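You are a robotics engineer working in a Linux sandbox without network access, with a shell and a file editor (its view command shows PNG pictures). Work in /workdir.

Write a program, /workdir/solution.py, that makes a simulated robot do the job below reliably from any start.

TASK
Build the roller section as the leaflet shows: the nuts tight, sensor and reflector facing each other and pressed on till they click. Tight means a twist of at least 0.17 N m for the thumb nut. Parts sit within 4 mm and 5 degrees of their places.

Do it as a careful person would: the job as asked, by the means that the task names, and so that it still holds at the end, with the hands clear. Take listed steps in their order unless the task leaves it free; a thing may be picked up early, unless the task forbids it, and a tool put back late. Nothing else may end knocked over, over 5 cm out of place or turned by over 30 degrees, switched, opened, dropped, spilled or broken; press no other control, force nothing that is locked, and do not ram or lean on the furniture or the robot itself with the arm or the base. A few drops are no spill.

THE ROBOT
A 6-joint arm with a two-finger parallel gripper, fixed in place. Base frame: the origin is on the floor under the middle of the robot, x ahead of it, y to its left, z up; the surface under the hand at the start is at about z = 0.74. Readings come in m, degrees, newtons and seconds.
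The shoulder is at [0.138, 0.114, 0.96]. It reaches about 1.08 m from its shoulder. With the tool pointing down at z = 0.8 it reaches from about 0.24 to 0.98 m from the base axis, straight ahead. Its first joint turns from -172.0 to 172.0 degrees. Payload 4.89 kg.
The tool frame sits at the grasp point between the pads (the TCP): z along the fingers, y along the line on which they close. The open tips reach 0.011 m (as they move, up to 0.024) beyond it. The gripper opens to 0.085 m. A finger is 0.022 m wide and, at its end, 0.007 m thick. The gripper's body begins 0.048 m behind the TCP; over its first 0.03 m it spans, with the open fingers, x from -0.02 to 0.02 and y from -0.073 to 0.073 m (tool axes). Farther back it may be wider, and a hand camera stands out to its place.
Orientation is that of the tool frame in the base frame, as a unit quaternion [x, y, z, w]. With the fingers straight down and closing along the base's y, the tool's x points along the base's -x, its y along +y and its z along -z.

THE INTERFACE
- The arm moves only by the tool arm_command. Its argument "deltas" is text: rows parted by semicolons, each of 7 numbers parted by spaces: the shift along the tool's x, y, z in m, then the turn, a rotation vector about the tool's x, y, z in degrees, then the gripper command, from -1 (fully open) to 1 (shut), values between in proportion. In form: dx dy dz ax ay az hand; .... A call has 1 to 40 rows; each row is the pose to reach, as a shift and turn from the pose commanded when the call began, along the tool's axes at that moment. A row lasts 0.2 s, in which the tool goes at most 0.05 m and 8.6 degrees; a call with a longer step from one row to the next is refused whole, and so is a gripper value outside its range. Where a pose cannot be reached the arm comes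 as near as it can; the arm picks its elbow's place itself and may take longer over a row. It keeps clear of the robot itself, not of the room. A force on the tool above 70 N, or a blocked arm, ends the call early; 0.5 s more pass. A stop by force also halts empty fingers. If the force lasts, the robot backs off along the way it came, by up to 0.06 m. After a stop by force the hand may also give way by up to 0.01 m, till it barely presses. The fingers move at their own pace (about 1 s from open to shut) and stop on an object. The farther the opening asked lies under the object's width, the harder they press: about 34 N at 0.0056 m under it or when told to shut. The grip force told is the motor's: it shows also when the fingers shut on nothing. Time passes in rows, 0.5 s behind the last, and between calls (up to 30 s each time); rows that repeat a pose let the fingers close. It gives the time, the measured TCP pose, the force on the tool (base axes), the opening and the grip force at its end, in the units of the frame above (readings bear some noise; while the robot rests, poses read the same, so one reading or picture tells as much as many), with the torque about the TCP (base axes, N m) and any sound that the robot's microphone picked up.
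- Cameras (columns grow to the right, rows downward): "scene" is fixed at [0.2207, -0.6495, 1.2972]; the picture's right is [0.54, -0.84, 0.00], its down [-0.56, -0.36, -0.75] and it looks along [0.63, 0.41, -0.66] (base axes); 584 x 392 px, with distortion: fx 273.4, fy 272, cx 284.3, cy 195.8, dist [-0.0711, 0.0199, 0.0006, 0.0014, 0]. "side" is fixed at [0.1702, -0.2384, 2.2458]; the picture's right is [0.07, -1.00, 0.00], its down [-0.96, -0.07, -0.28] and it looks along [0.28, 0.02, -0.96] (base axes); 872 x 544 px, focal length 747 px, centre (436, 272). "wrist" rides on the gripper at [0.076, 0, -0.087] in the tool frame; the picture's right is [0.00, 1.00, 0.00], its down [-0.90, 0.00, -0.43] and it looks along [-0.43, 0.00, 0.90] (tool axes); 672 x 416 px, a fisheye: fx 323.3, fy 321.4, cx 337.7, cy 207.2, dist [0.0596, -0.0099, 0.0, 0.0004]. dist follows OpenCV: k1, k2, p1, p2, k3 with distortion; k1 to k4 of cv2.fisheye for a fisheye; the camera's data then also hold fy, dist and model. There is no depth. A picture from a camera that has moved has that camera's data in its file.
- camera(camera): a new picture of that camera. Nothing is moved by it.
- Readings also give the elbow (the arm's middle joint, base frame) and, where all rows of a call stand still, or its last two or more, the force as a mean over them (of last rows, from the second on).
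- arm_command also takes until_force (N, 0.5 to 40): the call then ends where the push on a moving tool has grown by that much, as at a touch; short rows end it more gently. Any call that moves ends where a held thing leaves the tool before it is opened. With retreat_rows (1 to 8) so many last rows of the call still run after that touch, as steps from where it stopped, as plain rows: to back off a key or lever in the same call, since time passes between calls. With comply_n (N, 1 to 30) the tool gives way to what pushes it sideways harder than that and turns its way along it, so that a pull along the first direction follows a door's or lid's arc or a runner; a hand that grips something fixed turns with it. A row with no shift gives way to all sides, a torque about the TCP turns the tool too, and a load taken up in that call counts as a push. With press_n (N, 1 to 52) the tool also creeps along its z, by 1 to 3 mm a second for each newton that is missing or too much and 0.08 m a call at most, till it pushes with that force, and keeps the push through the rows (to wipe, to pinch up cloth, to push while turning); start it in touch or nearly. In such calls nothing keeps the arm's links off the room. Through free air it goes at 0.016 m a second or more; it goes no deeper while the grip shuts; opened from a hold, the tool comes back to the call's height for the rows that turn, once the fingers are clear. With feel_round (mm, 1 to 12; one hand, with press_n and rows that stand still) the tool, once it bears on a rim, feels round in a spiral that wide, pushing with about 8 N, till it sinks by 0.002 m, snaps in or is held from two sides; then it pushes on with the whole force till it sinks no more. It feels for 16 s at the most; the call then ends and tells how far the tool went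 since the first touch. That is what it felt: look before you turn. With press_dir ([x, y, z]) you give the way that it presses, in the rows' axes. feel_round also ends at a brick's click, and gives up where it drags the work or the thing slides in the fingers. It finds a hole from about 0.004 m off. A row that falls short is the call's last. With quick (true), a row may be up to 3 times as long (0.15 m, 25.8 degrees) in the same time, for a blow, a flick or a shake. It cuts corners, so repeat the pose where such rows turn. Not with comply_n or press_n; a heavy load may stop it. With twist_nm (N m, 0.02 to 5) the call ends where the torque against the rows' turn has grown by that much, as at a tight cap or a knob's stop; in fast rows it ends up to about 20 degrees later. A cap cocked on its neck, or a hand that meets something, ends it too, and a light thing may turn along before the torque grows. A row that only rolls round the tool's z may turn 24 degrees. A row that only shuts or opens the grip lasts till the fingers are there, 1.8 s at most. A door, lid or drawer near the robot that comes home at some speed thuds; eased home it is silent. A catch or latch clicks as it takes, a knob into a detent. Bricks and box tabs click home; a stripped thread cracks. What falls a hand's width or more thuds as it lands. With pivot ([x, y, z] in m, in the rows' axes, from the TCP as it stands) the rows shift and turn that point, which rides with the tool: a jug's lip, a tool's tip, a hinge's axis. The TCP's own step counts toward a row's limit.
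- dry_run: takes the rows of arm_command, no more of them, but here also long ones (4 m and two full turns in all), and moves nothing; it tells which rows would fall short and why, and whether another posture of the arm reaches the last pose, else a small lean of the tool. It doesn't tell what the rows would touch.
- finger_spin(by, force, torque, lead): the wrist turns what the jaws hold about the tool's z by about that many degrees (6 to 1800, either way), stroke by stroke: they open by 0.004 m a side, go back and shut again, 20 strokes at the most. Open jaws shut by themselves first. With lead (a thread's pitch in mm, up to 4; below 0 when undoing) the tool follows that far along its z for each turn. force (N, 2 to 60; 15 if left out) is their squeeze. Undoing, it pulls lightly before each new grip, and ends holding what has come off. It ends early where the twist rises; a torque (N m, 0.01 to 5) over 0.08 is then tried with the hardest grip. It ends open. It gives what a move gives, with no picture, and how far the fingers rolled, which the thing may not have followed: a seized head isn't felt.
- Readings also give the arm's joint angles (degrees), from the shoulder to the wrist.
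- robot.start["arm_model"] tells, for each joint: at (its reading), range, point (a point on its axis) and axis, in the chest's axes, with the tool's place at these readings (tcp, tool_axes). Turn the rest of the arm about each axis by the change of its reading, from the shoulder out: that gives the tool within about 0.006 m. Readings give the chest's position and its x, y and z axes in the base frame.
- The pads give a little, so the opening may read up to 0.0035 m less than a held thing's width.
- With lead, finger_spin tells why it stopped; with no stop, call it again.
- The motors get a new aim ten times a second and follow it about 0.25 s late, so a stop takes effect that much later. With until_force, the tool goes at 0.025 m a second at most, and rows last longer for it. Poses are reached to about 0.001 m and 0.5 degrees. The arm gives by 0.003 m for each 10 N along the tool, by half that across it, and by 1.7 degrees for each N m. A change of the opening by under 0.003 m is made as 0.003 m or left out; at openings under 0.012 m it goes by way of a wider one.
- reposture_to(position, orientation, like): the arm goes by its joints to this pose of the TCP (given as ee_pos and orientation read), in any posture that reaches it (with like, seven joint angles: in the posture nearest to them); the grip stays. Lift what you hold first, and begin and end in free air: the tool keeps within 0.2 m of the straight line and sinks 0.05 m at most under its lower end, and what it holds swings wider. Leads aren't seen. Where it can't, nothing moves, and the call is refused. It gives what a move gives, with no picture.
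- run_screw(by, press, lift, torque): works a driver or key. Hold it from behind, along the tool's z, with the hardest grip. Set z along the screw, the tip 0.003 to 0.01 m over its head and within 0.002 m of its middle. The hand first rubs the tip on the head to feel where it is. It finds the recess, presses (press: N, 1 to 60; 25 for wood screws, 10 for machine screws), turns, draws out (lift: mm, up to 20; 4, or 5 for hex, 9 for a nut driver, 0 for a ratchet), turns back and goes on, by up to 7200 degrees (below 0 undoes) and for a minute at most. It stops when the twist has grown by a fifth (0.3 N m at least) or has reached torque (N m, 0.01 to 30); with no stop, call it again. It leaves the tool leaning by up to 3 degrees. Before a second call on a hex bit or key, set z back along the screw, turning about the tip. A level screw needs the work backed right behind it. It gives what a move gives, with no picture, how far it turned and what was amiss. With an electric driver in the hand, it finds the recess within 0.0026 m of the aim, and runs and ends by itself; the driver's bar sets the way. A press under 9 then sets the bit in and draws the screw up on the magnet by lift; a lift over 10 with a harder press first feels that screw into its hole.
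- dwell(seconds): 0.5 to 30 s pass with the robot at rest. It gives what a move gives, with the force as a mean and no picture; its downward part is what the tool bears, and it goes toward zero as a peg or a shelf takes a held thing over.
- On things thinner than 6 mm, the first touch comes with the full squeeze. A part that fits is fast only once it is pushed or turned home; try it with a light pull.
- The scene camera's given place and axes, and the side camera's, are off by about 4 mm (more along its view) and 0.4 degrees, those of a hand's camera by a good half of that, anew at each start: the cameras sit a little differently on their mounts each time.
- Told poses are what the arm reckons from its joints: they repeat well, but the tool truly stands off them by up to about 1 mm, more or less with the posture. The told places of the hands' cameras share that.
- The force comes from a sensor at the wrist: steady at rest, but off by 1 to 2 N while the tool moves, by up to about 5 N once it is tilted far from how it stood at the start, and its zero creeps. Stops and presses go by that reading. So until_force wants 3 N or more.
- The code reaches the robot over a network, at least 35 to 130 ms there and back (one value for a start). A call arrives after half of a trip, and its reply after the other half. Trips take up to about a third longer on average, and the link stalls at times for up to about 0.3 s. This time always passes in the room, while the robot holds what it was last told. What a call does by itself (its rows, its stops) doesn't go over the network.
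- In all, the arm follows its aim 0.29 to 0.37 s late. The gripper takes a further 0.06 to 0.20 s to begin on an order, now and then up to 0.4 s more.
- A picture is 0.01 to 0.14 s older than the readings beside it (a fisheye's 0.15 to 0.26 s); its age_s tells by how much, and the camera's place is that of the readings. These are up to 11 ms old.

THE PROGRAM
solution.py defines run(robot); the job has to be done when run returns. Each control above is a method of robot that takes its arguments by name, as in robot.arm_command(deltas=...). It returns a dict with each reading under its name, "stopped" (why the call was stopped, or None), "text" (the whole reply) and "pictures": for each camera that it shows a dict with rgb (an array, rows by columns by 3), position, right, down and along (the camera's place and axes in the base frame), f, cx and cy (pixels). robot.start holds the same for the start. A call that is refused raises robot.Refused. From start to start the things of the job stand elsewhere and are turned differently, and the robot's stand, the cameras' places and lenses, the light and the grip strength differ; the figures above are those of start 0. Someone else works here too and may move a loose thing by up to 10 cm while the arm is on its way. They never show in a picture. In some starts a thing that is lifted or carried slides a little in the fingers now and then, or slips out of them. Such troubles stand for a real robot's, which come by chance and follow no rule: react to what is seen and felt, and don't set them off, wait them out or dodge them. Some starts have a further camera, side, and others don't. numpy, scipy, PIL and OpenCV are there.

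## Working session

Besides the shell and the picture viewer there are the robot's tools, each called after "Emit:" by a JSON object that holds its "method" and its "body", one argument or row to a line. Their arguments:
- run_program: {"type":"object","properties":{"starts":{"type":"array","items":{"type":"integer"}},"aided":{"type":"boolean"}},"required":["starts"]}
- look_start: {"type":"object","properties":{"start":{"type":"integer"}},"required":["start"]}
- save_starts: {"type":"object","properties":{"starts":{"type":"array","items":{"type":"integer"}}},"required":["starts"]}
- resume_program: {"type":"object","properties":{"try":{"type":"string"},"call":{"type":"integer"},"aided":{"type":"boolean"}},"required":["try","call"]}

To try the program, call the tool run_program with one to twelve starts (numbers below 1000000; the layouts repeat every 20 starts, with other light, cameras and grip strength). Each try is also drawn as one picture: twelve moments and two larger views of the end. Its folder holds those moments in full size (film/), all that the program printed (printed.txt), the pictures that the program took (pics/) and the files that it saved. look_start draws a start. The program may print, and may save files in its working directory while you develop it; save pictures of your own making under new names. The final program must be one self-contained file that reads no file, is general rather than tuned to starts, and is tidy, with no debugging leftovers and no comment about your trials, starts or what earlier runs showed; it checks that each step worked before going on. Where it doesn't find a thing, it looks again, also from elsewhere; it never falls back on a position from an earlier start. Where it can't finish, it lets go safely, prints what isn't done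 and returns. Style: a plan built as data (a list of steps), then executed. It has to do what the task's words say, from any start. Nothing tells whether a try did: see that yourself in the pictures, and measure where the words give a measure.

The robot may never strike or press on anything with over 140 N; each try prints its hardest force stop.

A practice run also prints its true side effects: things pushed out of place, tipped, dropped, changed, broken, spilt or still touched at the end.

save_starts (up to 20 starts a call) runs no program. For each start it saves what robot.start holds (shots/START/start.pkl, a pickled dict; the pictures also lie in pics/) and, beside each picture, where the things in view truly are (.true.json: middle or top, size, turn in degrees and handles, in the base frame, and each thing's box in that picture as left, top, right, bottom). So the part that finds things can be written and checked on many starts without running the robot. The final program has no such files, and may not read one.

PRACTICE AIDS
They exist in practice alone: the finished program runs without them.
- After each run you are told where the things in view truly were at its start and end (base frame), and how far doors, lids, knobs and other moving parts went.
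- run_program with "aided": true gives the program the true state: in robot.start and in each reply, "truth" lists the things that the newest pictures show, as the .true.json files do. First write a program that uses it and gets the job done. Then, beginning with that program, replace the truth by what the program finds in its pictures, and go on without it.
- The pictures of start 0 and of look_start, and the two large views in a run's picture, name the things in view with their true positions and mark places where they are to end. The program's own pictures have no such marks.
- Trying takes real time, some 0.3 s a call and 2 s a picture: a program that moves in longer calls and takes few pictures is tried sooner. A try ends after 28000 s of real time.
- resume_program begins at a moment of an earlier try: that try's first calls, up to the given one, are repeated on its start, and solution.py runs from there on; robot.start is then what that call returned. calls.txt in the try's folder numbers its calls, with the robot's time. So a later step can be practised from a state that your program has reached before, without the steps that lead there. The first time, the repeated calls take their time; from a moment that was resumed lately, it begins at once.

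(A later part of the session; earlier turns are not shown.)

Emit:
{"method": "run_program", "body": {
  "starts": [40,41,42,43,44,45,46,47]
}}

```text
start 40: the program ran to its end; ended at 1383 s after 372 calls; force stops 0; side effects: none; picture: runs/022_start40/film.png
truly, at the start (base frame, m): roller frame middle [0.565, -0.156, 0.77], turned -92.0 degrees; steel roller middle [0.58, 0.264, 0.764], turned -90.0 degrees; steel roller middle [0.58, 0.114, 0.764], turned -90.0 degrees; steel roller middle [0.58, 0.066, 0.764], turned -90.0 degrees; brake roller middle [0.58, 0.214, 0.764], turned -90.0 degrees; steel roller middle [0.58, 0.164, 0.764], turned -90.0 degrees; side guide middle [0.577, -0.389, 0.755], turned 174.0 degrees; side guide middle [0.707, -0.493, 0.755], turned 171.0 degrees; thumb nut middle [0.567, -0.562, 0.748], turned -151.0 degrees; thumb nut middle [0.502, -0.625, 0.748], turned 27.0 degrees; thumb nut middle [0.776, -0.244, 0.748], turned -84.0 degrees; thumb nut middle [0.675, -0.616, 0.748], turned 6.0 degrees; beam sensor middle [0.833, -0.613, 0.754], turned 148.0 degrees; reflector middle [0.467, -0.505, 0.751], turned -134.0 degrees
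truly, at the end (base frame, m): roller frame middle [0.564, -0.156, 0.77], turned -92.0 degrees; steel roller middle [0.561, -0.256, 0.779], turned -92.0 degrees; steel roller middle [0.566, -0.106, 0.779], turned -92.0 degrees; steel roller middle [0.567, -0.056, 0.779], turned -92.0 degrees; brake roller middle [0.562, -0.206, 0.779], turned -92.0 degrees; steel roller middle [0.564, -0.156, 0.779], turned -92.0 degrees; side guide middle [0.657, -0.158, 0.802], turned -92.0 degrees; side guide middle [0.471, -0.153, 0.802], turned 88.0 degrees; thumb nut middle [0.467, -0.283, 0.801], turned -177.0 degrees; thumb nut middle [0.653, -0.289, 0.801], turned 40.0 degrees; thumb nut middle [0.475, -0.023, 0.801], turned -111.0 degrees; thumb nut middle [0.66, -0.029, 0.801], turned 10.0 degrees; beam sensor middle [0.688, -0.16, 0.797], turned -92.0 degrees; reflector middle [0.44, -0.152, 0.798], turned -91.0 degrees
The roller section is built.

start 41: the program ran to its end; ended at 1496 s after 439 calls; force stops 0; side effects: none; picture: runs/022_start41/film.png
truly, at the start (base frame, m): roller frame middle [0.708, -0.023, 0.77], turned -90.0 degrees; steel roller middle [0.68, 0.414, 0.764], turned -90.0 degrees; steel roller middle [0.68, 0.264, 0.764], turned -90.0 degrees; steel roller middle [0.68, 0.216, 0.764], turned -90.0 degrees; brake roller middle [0.68, 0.364, 0.764], turned -90.0 degrees; steel roller middle [0.68, 0.314, 0.764], turned -90.0 degrees; side guide middle [0.68, -0.212, 0.755], turned 4.0 degrees; side guide middle [0.681, -0.263, 0.755], turned -1.0 degrees; thumb nut middle [0.904, -0.325, 0.748], turned 2.0 degrees; thumb nut middle [0.672, -0.316, 0.748], turned -10.0 degrees; thumb nut middle [0.568, -0.392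, 0.748], turned 138.0 degrees; thumb nut middle [0.79, -0.338, 0.748], turned 2.0 degrees; beam sensor middle [0.855, -0.458, 0.754], turned -15.0 degrees; reflector middle [0.632, -0.495, 0.751], turned 145.0 degrees
truly, at the end (base frame, m): roller frame middle [0.708, -0.023, 0.77], turned -90.0 degrees; steel roller middle [0.707, -0.123, 0.779], turned -90.0 degrees; steel roller middle [0.708, 0.027, 0.779], turned -90.0 degrees; steel roller middle [0.708, 0.077, 0.779], turned -90.0 degrees; brake roller middle [0.708, -0.073, 0.779], turned -90.0 degrees; steel roller middle [0.709, -0.023, 0.779], turned -90.0 degrees; side guide middle [0.801, -0.022, 0.802], turned -90.0 degrees; side guide middle [0.615, -0.022, 0.802], turned 90.0 degrees; thumb nut middle [0.802, 0.107, 0.801], turned 16.0 degrees; thumb nut middle [0.616, 0.108, 0.801], turned -3.0 degrees; thumb nut middle [0.614, -0.152, 0.801], turned 146.0 degrees; thumb nut middle [0.8, -0.153, 0.801], turned -21.0 degrees; beam sensor middle [0.832, -0.023, 0.797], turned -90.0 degrees; reflector middle [0.584, -0.022, 0.798], turned -90.0 degrees
sensor: the part slipped out of the fingers
The roller section is built.

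start 42: the program ran to its end; ended at 1632 s after 488 calls; force stops 0; side effects: none; picture: runs/022_start42/film.png
truly, at the start (base frame, m): roller frame middle [0.712, -0.041, 0.77], turned -180.0 degrees; steel roller middle [0.68, 0.364, 0.764], turned -90.0 degrees; steel roller middle [0.68, 0.214, 0.764], turned -90.0 degrees; steel roller middle [0.68, 0.166, 0.764], turned -90.0 degrees; brake roller middle [0.68, 0.314, 0.764], turned -90.0 degrees; steel roller middle [0.68, 0.264, 0.764], turned -90.0 degrees; side guide middle [0.734, -0.215, 0.755], turned -2.0 degrees; side guide middle [0.771, -0.287, 0.755], turned 2.0 degrees; thumb nut middle [0.705, -0.522, 0.748], turned 41.0 degrees; thumb nut middle [0.609, -0.33, 0.748], turned 1.0 degrees; thumb nut middle [0.704, -0.402, 0.748], turned 130.0 degrees; thumb nut middle [0.856, -0.564, 0.748], turned -67.0 degrees; beam sensor middle [0.834, -0.436, 0.754], turned 103.0 degrees; reflector middle [0.623, -0.489, 0.751], turned 87.0 degrees
truly, at the end (base frame, m): roller frame middle [0.71, -0.041, 0.77], turned -180.0 degrees; steel roller middle [0.61, -0.042, 0.779], turned -180.0 degrees; steel roller middle [0.76, -0.042, 0.779], turned 180.0 degrees; steel roller middle [0.811, -0.042, 0.779], turned 180.0 degrees; brake roller middle [0.66, -0.042, 0.779], turned -180.0 degrees; steel roller middle [0.711, -0.042, 0.779], turned -180.0 degrees; side guide middle [0.711, -0.135, 0.802], turned -180.0 degrees; side guide middle [0.71, 0.052, 0.802], turned 0.0 degrees; thumb nut middle [0.841, -0.134, 0.801], turned 56.0 degrees; thumb nut middle [0.84, 0.052, 0.801], turned 11.0 degrees; thumb nut middle [0.58, 0.052, 0.801], turned 131.0 degrees;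 thumb nut middle [0.581, -0.134, 0.801], turned -62.0 degrees; beam sensor middle [0.711, -0.165, 0.797], turned -180.0 degrees; reflector middle [0.71, 0.083, 0.798], turned -180.0 degrees; leaflet middle [1.048, 0.023, 0.873], turned -83.0 degrees
side guide 2: the side guide has been moved
The roller section is built.

start 43: the program ran to its end; ended at 1500 s after 432 calls; force stops 0; side effects: none; picture: runs/022_start43/film.png
truly, at the start (base frame, m): roller frame middle [0.697, -0.138, 0.77], turned -80.0 degrees; steel roller middle [0.68, 0.264, 0.764], turned -90.0 degrees; steel roller middle [0.68, 0.114, 0.764], turned -90.0 degrees; steel roller middle [0.68, 0.066, 0.764], turned -90.0 degrees; brake roller middle [0.68, 0.214, 0.764], turned -90.0 degrees; steel roller middle [0.68, 0.164, 0.764], turned -90.0 degrees; side guide middle [0.651, -0.357, 0.755], turned 3.0 degrees; side guide middle [0.694, -0.405, 0.755], turned 1.0 degrees; thumb nut middle [0.875, -0.37, 0.748], turned -79.0 degrees; thumb nut middle [0.66, -0.568, 0.748], turned -157.0 degrees; thumb nut middle [0.717, -0.501, 0.748], turned -47.0 degrees; thumb nut middle [0.604, -0.535, 0.748], turned 154.0 degrees; beam sensor middle [0.925, -0.496, 0.754], turned -57.0 degrees; reflector middle [0.814, -0.613, 0.751], turned -50.0 degrees
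truly, at the end (base frame, m): roller frame middle [0.697, -0.138, 0.77], turned -80.0 degrees; steel roller middle [0.714, -0.236, 0.779], turned -80.0 degrees; steel roller middle [0.688, -0.088, 0.779], turned -80.0 degrees; steel roller middle [0.68, -0.04, 0.779], turned -80.0 degrees; brake roller middle [0.706, -0.187, 0.779], turned -80.0 degrees; steel roller middle [0.697, -0.138, 0.779], turned -80.0 degrees; side guide middle [0.788, -0.122, 0.802], turned -80.0 degrees; side guide middle [0.605, -0.154, 0.802], turned 100.0 degrees; thumb nut middle [0.583, -0.026, 0.801], turned -94.0 degrees; thumb nut middle [0.811, -0.25, 0.801], turned -172.0 degrees; thumb nut middle [0.627, -0.282, 0.801], turned -54.0 degrees; thumb nut middle [0.766, 0.006, 0.801], turned 168.0 degrees; beam sensor middle [0.819, -0.117, 0.797], turned -80.0 degrees; reflector middle [0.574, -0.159, 0.798], turned -80.0 degrees
steel roller 4: the part slipped out of the fingers
The roller section is built.

start 44: the program ran to its end; ended at 1446 s after 399 calls; force stops 0; side effects: none; picture: runs/022_start44/film.png
truly, at the start (base frame, m): roller frame middle [0.518, -0.136, 0.77], turned -8.0 degrees; steel roller middle [0.53, 0.264, 0.764], turned -90.0 degrees; steel roller middle [0.53, 0.114, 0.764], turned -90.0 degrees; steel roller middle [0.53, 0.066, 0.764], turned -90.0 degrees; brake roller middle [0.53, 0.214, 0.764], turned -90.0 degrees; steel roller middle [0.53, 0.164, 0.764], turned -90.0 degrees; side guide middle [0.541, -0.345, 0.755], turned 8.0 degrees; side guide middle [0.527, -0.401, 0.755], turned 0.0 degrees; thumb nut middle [0.471, -0.448, 0.748], turned 77.0 degrees; thumb nut middle [0.814, -0.538, 0.748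], turned 1.0 degrees; thumb nut middle [0.618, -0.653, 0.748], turned 149.0 degrees; thumb nut middle [0.427, -0.646, 0.748], turned 126.0 degrees; beam sensor middle [0.565, -0.494, 0.754], turned 103.0 degrees; reflector middle [0.708, -0.473, 0.751], turned 110.0 degrees
truly, at the end (base frame, m): roller frame middle [0.517, -0.135, 0.77], turned -8.0 degrees; steel roller middle [0.616, -0.149, 0.779], turned 172.0 degrees; steel roller middle [0.467, -0.128, 0.779], turned 172.0 degrees; steel roller middle [0.418, -0.121, 0.779], turned 172.0 degrees; brake roller middle [0.566, -0.142, 0.779], turned 172.0 degrees; steel roller middle [0.517, -0.135, 0.779], turned 172.0 degrees; side guide middle [0.53, -0.042, 0.802], turned -8.0 degrees; side guide middle [0.504, -0.228, 0.802], turned 172.0 degrees; thumb nut middle [0.375, -0.209, 0.801], turned 45.0 degrees; thumb nut middle [0.633, -0.245, 0.801], turned -4.0 degrees; thumb nut middle [0.659, -0.061, 0.801], turned 176.0 degrees; thumb nut middle [0.401, -0.025, 0.801], turned 154.0 degrees; beam sensor middle [0.534, -0.012, 0.797], turned -8.0 degrees; reflector middle [0.5, -0.258, 0.798], turned -8.0 degrees
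The roller section is built.

start 45: the program ran to its end; ended at 1578 s after 457 calls; force stops 0; side effects: none; picture: runs/022_start45/film.png
truly, at the start (base frame, m): roller frame middle [0.706, -0.089, 0.77], turned -177.0 degrees; steel roller middle [0.63, 0.314, 0.764], turned -90.0 degrees; steel roller middle [0.63, 0.164, 0.764], turned -90.0 degrees; steel roller middle [0.63, 0.116, 0.764], turned -90.0 degrees; brake roller middle [0.63, 0.264, 0.764], turned -90.0 degrees; steel roller middle [0.63, 0.214, 0.764], turned -90.0 degrees; side guide middle [0.633, -0.304, 0.755], turned -2.0 degrees; side guide middle [0.704, -0.36, 0.755], turned 1.0 degrees; thumb nut middle [0.615, -0.459, 0.748], turned -2.0 degrees; thumb nut middle [0.527, -0.486, 0.748], turned -144.0 degrees; thumb nut middle [0.873, -0.595, 0.748], turned 177.0 degrees; thumb nut middle [0.726, -0.46, 0.748], turned 28.0 degrees; beam sensor middle [0.499, -0.245, 0.754], turned -54.0 degrees; reflector middle [0.607, -0.565, 0.751], turned -73.0 degrees
truly, at the end (base frame, m): roller frame middle [0.705, -0.09, 0.77], turned -177.0 degrees; steel roller middle [0.606, -0.096, 0.779], turned -177.0 degrees; steel roller middle [0.755, -0.087, 0.779], turned -177.0 degrees; steel roller middle [0.805, -0.084, 0.779], turned -177.0 degrees; brake roller middle [0.655, -0.093, 0.779], turned -177.0 degrees; steel roller middle [0.705, -0.09, 0.779], turned -177.0 degrees; side guide middle [0.71, -0.183, 0.802], turned -177.0 degrees; side guide middle [0.699, 0.003, 0.802], turned 3.0 degrees; thumb nut middle [0.57, -0.004, 0.801], turned 175.0 degrees; thumb nut middle [0.58, -0.19, 0.801], turned -171.0 degrees; thumb nut middle [0.84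, -0.175, 0.801], turned -175.0 degrees; thumb nut middle [0.83, 0.01, 0.801], turned 39.0 degrees; beam sensor middle [0.712, -0.214, 0.797], turned -176.0 degrees; reflector middle [0.698, 0.034, 0.798], turned -176.0 degrees; leaflet middle [1.014, -0.049, 0.873], turned -96.0 degrees
thumb nut 2: the part slipped out of the fingers
The roller section is built.

start 46: the program ran to its end; ended at 1401 s after 363 calls; force stops 0; side effects: none; picture: runs/022_start46/film.png
truly, at the start (base frame, m): roller frame middle [0.576, -0.188, 0.77], turned 169.0 degrees; steel roller middle [0.58, 0.214, 0.764], turned -90.0 degrees; steel roller middle [0.58, 0.064, 0.764], turned -90.0 degrees; steel roller middle [0.58, 0.016, 0.764], turned -90.0 degrees; brake roller middle [0.58, 0.164, 0.764], turned -90.0 degrees; steel roller middle [0.58, 0.114, 0.764], turned -90.0 degrees; side guide middle [0.571, -0.413, 0.755], turned -1.0 degrees; side guide middle [0.562, -0.497, 0.755], turned 5.0 degrees; thumb nut middle [0.545, -0.647, 0.748], turned -40.0 degrees; thumb nut middle [0.567, -0.699, 0.748], turned -142.0 degrees; thumb nut middle [0.826, -0.568, 0.748], turned 49.0 degrees; thumb nut middle [0.76, -0.554, 0.748], turned 129.0 degrees; beam sensor middle [0.593, -0.565, 0.754], turned -85.0 degrees; reflector middle [0.462, -0.611, 0.751], turned 118.0 degrees; leaflet middle [0.903, -0.208, 0.873], turned -85.0 degrees
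truly, at the end (base frame, m): roller frame middle [0.576, -0.187, 0.77], turned 169.0 degrees; steel roller middle [0.478, -0.168, 0.779], turned 169.0 degrees; steel roller middle [0.625, -0.198, 0.779], turned 169.0 degrees; steel roller middle [0.674, -0.208, 0.779], turned 169.0 degrees; brake roller middle [0.527, -0.178, 0.779], turned 169.0 degrees; steel roller middle [0.576, -0.188, 0.779], turned 169.0 degrees; side guide middle [0.557, -0.278, 0.802], turned 169.0 degrees; side guide middle [0.594, -0.096, 0.802], turned -11.0 degrees; thumb nut middle [0.467, -0.07, 0.801], turned -17.0 degrees; thumb nut middle [0.43, -0.253, 0.801], turned -150.0 degrees; thumb nut middle [0.685, -0.304, 0.801], turned 42.0 degrees; thumb nut middle [0.722, -0.122, 0.801], turned 120.0 degrees; beam sensor middle [0.551, -0.309, 0.797], turned 169.0 degrees; reflector middle [0.6, -0.066, 0.798], turned 169.0 degrees; leaflet middle [0.903, -0.208, 0.873], turned -85.0 degrees
The roller section is built.

start 47: the program ran to its end; ended at 1423 s after 398 calls; force stops 0; side effects: none; picture: runs/022_start47/film.png
truly, at the start (base frame, m): roller frame middle [0.587, -0.008, 0.77], turned -95.0 degrees; steel roller middle [0.58, 0.414, 0.764], turned -90.0 degrees; steel roller middle [0.58, 0.264, 0.764], turned -90.0 degrees; steel roller middle [0.58, 0.216, 0.764], turned -90.0 degrees; brake roller middle [0.58, 0.364, 0.764], turned -90.0 degrees; steel roller middle [0.58, 0.314, 0.764], turned -90.0 degrees; side guide middle [0.545, -0.203, 0.755], turned 0.0 degrees; side guide middle [0.587, -0.277, 0.755], turned -14.0 degrees; thumb nut middle [0.779, -0.367, 0.748], turned -109.0 degrees; thumb nut middle [0.596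, -0.449, 0.748], turned 59.0 degrees; thumb nut middle [0.429, -0.483, 0.748], turned -139.0 degrees; thumb nut middle [0.665, -0.402, 0.748], turned 17.0 degrees; beam sensor middle [0.586, -0.535, 0.754], turned 39.0 degrees; reflector middle [0.422, -0.318, 0.751], turned 20.0 degrees; leaflet middle [0.888, -0.036, 0.873], turned -80.0 degrees
truly, at the end (base frame, m): roller frame middle [0.586, -0.008, 0.77], turned -95.0 degrees; steel roller middle [0.578, -0.107, 0.779], turned -95.0 degrees; steel roller middle [0.59, 0.042, 0.779], turned -95.0 degrees; steel roller middle [0.595, 0.092, 0.779], turned -95.0 degrees; brake roller middle [0.582, -0.057, 0.779], turned -95.0 degrees; steel roller middle [0.586, -0.008, 0.779], turned -95.0 degrees; side guide middle [0.678, -0.017, 0.802], turned -95.0 degrees; side guide middle [0.494, 0.0, 0.802], turned 85.0 degrees; thumb nut middle [0.689, 0.114, 0.801], turned -106.0 degrees; thumb nut middle [0.482, -0.129, 0.801], turned 64.0 degrees; thumb nut middle [0.667, -0.145, 0.801], turned -130.0 degrees; thumb nut middle [0.504, 0.13, 0.801], turned 31.0 degrees; beam sensor middle [0.709, -0.018, 0.797], turned -95.0 degrees; reflector middle [0.462, 0.003, 0.798], turned -95.0 degrees
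The roller section is built.
```

```bash
cd /workdir && dev/st 022; ls runs/022_start45/film; grep -hE "NOT TAKEN|SLID|kept|sightings.*\(\)|pressed" runs/022*/trace.txt | cut -c1-200 | grep -v "pressed.*snap"
```

```text
between reflector   19 -0.54/-0.025/0.53 -0.66/0.068/0.85 -0.28/-0.11/0.23 0.01/0.059/0.99 0.97/0.99/1 0.6/0.71/0.83 0.51/0.68/0.83
between roller      41 -0.36/0.0082/0.38 -0.56/-0.057/0.48 -0.18/-0.023/0.22 0.0098/0.053/0.51 0.88/0.95/0.99 0.67/0.75/0.84 0.57/0.7/0.78
between sensor      20 -0.74/0.044/0.92 -0.57/0.057/0.62 -0.22/0.092/0.56 0.011/0.21/0.78 0.93/0.99/1 0.5/0.63/0.79 0.29/0.57/0.78
between side guide  17 -0.61/0.064/0.43 -0.41/-0.024/0.45 -0.1/0.02/0.1 0.007/0.036/0.086 0/0.99/0.99 0.012/0.83/0.89 1.9e-09/0.69/0.8
between thumb nut   71 -0.64/0.045/1.2 -0.59/0.11/1.1 -0.018/0.037/0.16 2.2e-05/0.00095/1.3 0.69/0.96/1 0.49/0.68/0.79 0.41/0.64/0.81
frame              273 -2.6/-0.055/1.4 -2.1/0.0031/1.5 -0.62/0.013/0.67 -2.2/-0.002/1.1 -1.1/-0.058/2.5 -4.3/-0.0046/7.8 0.58/0.75/0.87 0.29/0.71/0.86
held    reflector   19 -0.65/0.19/1.3 -0.59/0.13/0.91 -0.57/0.13/0.89 -14/-3.6/10 0.19/0.73/0.82 0.13/0.71/0.79 0.35/0.75/0.82 0.27/0.73/0.79
held    roller      41 -0.78/0.04/0.92 -0.77/0.08/0.98 -0.76/0.23/1.8 -17/-0.036/7 0.46/0.78/0.85 0.28/0.71/0.84 0.72/0.8/0.85 0.6/0.73/0.84
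held    sensor      19 -1.3/-0.037/0.73 -0.69/0.16/0.82 -0.58/0.19/1.4 -14/1.1/19 0.48/0.62/0.79 0.4/0.55/0.79 0.57/0.68/0.79 0.51/0.64/0.79
held    side guide  16 -1.1/-0.072/1.7 -0.88/0.29/0.85 -0.47/-0.06/0.11 -2.5/0.27/5 0.65/0.78/0.84 0.32/0.58/0.66 0.74/0.78/0.87 0.53/0.6/0.73
held    thumb nut   38 -1.1/0.0039/1.1 -0.56/-0.059/0.83 -0.41/0.054/0.28 -2.2/0.43/5.8 0.5/0.67/0.74 0.48/0.61/0.72 0.61/0.69/0.75 0.48/0.63/0.72
judged  reflector   19 -1.2/0.065/1.1 -1.3/-0.078/0.72 -0.16/-0.05/0.15 0.98/0.99/1 0.58/0.69/0.85 0.53/0.67/0.84
judged  roller      41 -0.55/-0.067/0.66 -0.99/0.34/2.3 -0.16/0.029/0.2 0.85/0.95/0.99 0.53/0.69/0.8 0.51/0.66/0.75
judged  sensor      21 -1.3/-0.13/1.5 -0.27/0.3/1.2 -0.18/-0.02/0.16 0.95/0.99/1 0.43/0.66/0.74 0.34/0.61/0.71
judged  side guide  17 -0.3/0.15/0.92 -0.17/0.043/0.7 -0.11/0.085/0.18 0.97/1/1 0.82/0.86/0.92 0.68/0.82/0.84
judged  thumb nut   40 -0.55/0.23/1.5 -0.69/0.064/0.77 -0.042/0.013/0.049 0.78/0.99/0.99 0.31/0.77/0.81 0.31/0.75/0.82
mount                8 0.67/0.75/0.77 0.71/0.77/0.79
rolled              96 2e+02/9e+02/1e+03
seated  reflector    8 -0.21/-0.11/0.2 -1/-0.41/0.51 -0.27/0.16/0.78 -20/-14/11 -4.2/0.9/1.5 -4.9/1.9/7.7 0.99/0.99/1 0.68/0.76/0.81 0.59/0.71/0.8
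seated  roller      40 -0.53/-0.01/0.53 -0.78/0.01/0.72 -0.57/0.54/2.2 -16/-0.2/9.2 -3/-0.74/1.7 -4.3/-0.034/3.6 0.89/0.99/1 0.66/0.81/0.86 0.61/0.73/0.82
seated  sensor       8 -0.04/0.2/0.34 -0.16/0.48/2.7 -1.5/-0.84/0.96 -9.5/0.14/24 -3.1/0.5/4.1 -9.5/-2.4/9.8 0.98/0.99/0.99 0.57/0.61/0.68 0.44/0.52/0.66
seated  side guide  16 -0.78/-0.12/0.76 -0.68/0.24/0.74 -0.4/0.23/1.5 -1.6/4.7/15 -9.8/-0.15/11 -4.4/-0.29/4.5 0.95/0.98/0.99 0.68/0.74/0.85 0.55/0.7/0.85
seated  thumb nut   64 -0.48/-0.018/0.34 -1.7/-0.065/1 -1.3/0.005/0.82 -11/-1/9.3 -4.5/1.1/13 0/0/0 0.64/0.85/0.97 0.62/0.74/0.8 0.58/0.73/0.81
touch   reflector    8 -0.49/-0.2/0.21 -0.5/-0.03/1.2 1.3/2.1/4
touch   roller      41 -0.5/0.14/0.95 -0.57/0.1/0.7 -0.46/0.65/7
touch   sensor       8 -0.34/0.027/0.84 -0.26/0.098/0.42 -0.68/1.4/2.3
touch   side guide  16 -0.27/-0.057/0.59 -0.57/-0.011/0.67 -0.99/-0.2/2.3
touch   thumb nut   32 -0.64/-0.019/0.63 -0.44/0.066/1.2 -2.1/-0.32/1.2
00_0s.png
01_30s.png
02_109s.png
03_144s.png
04_200s.png
05_249s.png
06_354s.png
07_561s.png
08_822s.png
09_1076s.png
10_1488s.png
11_1578s.png
296 held sensor [-0.42 0.03 -0.06 0.18 -5.82 -1.25] 0.602 0.587 [-0.98 -0.08 0.02 -2.9 25.55 4.87] 0.687 0.636 SLID
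347 held reflector [0.07 -0.31 -0.26 -1.3 8.83 -0.84] 0.634 0.504 [0.5 -0.33 1.43 -1.02 -2.92 -0.15] 0.768 0.765 SLID
115 NOT TAKEN
117 held steel roller [-0.12 0.14 0.1 0.03 -16.53 -4.44] 0.577 0.584 [-0.4 0.26 0.19 -0.01 -49.56 -3.16] 0.805 0.736 SLID
351 kept ()
387 held sensor [-0.02 0.17 0.61 0.69 2.4 -0.14] 0.528 0.479 [-2.47 0.36 7.68 1.5 22.85 0.42] 0.633 0.547 SLID
 98 held steel roller [0.07 -0.53 0.13 0 -3.97 -1.82] 0.649 0.331 [-0.95 -0.54 -0.09 0 -12.61 -1.46] 0.749 0.755 SLID
137 held side guide [1.71 0.27 0.11 0.58 -2.52 0.05] 0.763 0.427 [1.84 0.2 1.72 1.19 25.42 1.47] 0.763 0.642 SLID
176 kept ()
327 held thumb nut [0.4044 0.016 0.213 -0.1139 1.478 0.0305] 0.637 0.479 [2.44 -0.11 -3.15 0.02 94.94 -0.01] 0.717 0.664 SLID
417 held sensor [0.42 -0.64 -0.09 4.31 12.66 0.74] 0.509 0.428 [1.7 -0.74 0.11 2.36 -2.79 0.66] 0.587 0.564 SLID
130 kept ()
146 held steel roller [-0.5 -0.37 1.71 -0.01 -1.39 -3.57] 0.457 0.277 [-0.5 -0.38 3.91 -0 10.7 -0.43] 0.798 0.601 SLID
179 held side guide [-0.12 0.2 -0.35 2.42 4.12 -2.68] 0.646 0.578 [-0.82 0.29 -1.35 -0.15 31.3 -2.19] 0.756 0.709 SLID
344 held sensor [-0.03 0.27 1.04 0.77 -6.25 -0.3] 0.477 0.396 [-1.31 0.45 2.88 1.27 -29.47 -0.08] 0.79 0.728 SLID
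375 held reflector [-0.08 0.25 0.09 0.91 0.28 -1.6] 0.187 0.132 [1.29 0.61 8.32 -1.13 -11.42 2.47] 0.351 0.273 SLID
397 held reflector [0.29 0.46 0.89 0.73 -5.59 -0.67] 0.503 0.401 [1.8 0.48 0.96 1.23 -94.86 -1.42] 0.804 0.762 SLID
 48 held steel roller [0.17 0.68 0.28 0 -2.45 1.86] 0.736 0.435 [0.93 0.66 0.14 -0.2 -9.31 2.27] 0.805 0.739 SLID
 67 held steel roller [0.57 0.69 -0.45 0 5.24 1.1] 0.728 0.409 [0.99 0.58 -1.59 -0.51 -14.63 3.29] 0.784 0.716 SLID
 48 held steel roller [-0.19 0.08 0.51 0 -2.38 -2.34] 0.664 0.323 [-1.49 0.08 0.84 0 -1.62 -2.13] 0.748 0.754 SLID
 84 held steel roller [-0.16 -0.03 0.28 -0 0.32 1.77] 0.635 0.282 [-1.07 -0.03 0.53 -0 0.87 1.68] 0.736 0.728 SLID
221 kept ()
237 held thumb nut [0.1817 0.0218 0.1303 -0.0323 0.2587 0.0187] 0.518 0.513 [1.02 0.15 -1.85 -0.3 92.19 0.17] 0.63 0.642 SLID
251 held thumb nut [-0.6 -0.09 -0.07 0.2 5.78 -0.12] 0.601 0.6 [-0.06 -0.14 -1 0.17 29.56 -0.1] 0.702 0.691 SLID
301 held thumb nut [-0.2735 -0.4968 0.1553 -0.062 1.076 0.0358] 0.5 0.488 [-0.67 -0.48 0.29 0.12 43.3 -0.07] 0.669 0.66 SLID
358 held thumb nut [-0.3693 -0.2012 -0.0669 -0.1583 -0.3195 0] 0.661 0.602 [1.21 -0.18 -2.44 -0.14 102 0.01] 0.748 0.714 SLID
394 held sensor [-1.34 -0.01 1.2 0.41 -10.79 0.01] 0.489 0.434 [-3.57 0.16 3.72 1.11 -16.96 -0.31] 0.776 0.726 SLID
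445 held reflector [-0.19 -0.56 -0.57 -1.58 -4.92 1.01] 0.658 0.645 [1.71 -0.59 -3.09 -1.06 -22.04 0.9] 0.733 0.725 SLID
122 held side guide [-0.97 0.3 -0.47 0.77 4.27 -2.19] 0.799 0.328 [-1.53 0.37 -1.84 -0.06 -5.41 -2.74] 0.866 0.732 SLID
221 held thumb nut [-0.589 -0.0533 -0.0156 -0.0197 0.2393 -0.0053] 0.615 0.61 [-0.95 -0.13 0.04 -0.08 77.17 -0.02] 0.727 0.67 SLID
300 held sensor [-0.03 0.06 0.02 2.84 4.79 -2.04] 0.672 0.554 [-1.92 0.08 1.32 2.79 43.13 -2.65] 0.776 0.73 SLID
 69 held steel roller [-0.4135 -0.0685 0.7957 0 0.1689 0.021] 0.554 0.547 [-0.22 -0.52 3.92 0.09 -2.04 -0.58] 0.839 0.719 SLID
132 held side guide [0.49 0.71 -0.39 -1.11 4.96 0.75] 0.653 0.593 [0.03 0.59 -2.13 1.13 18.81 2.79] 0.767 0.681 SLID
154 held side guide [-0.97 0.73 0.02 1.06 -1.34 -2.32] 0.725 0.322 [-1.71 0.65 0.59 0.94 17.64 -0.19] 0.76 0.667 SLID
307 held sensor [-0.17 0.63 0.12 0.07 2.43 -0.69] 0.665 0.671 [-0.26 0.65 0.18 -0.12 14.63 -1.2] 0.737 0.716 SLID
```

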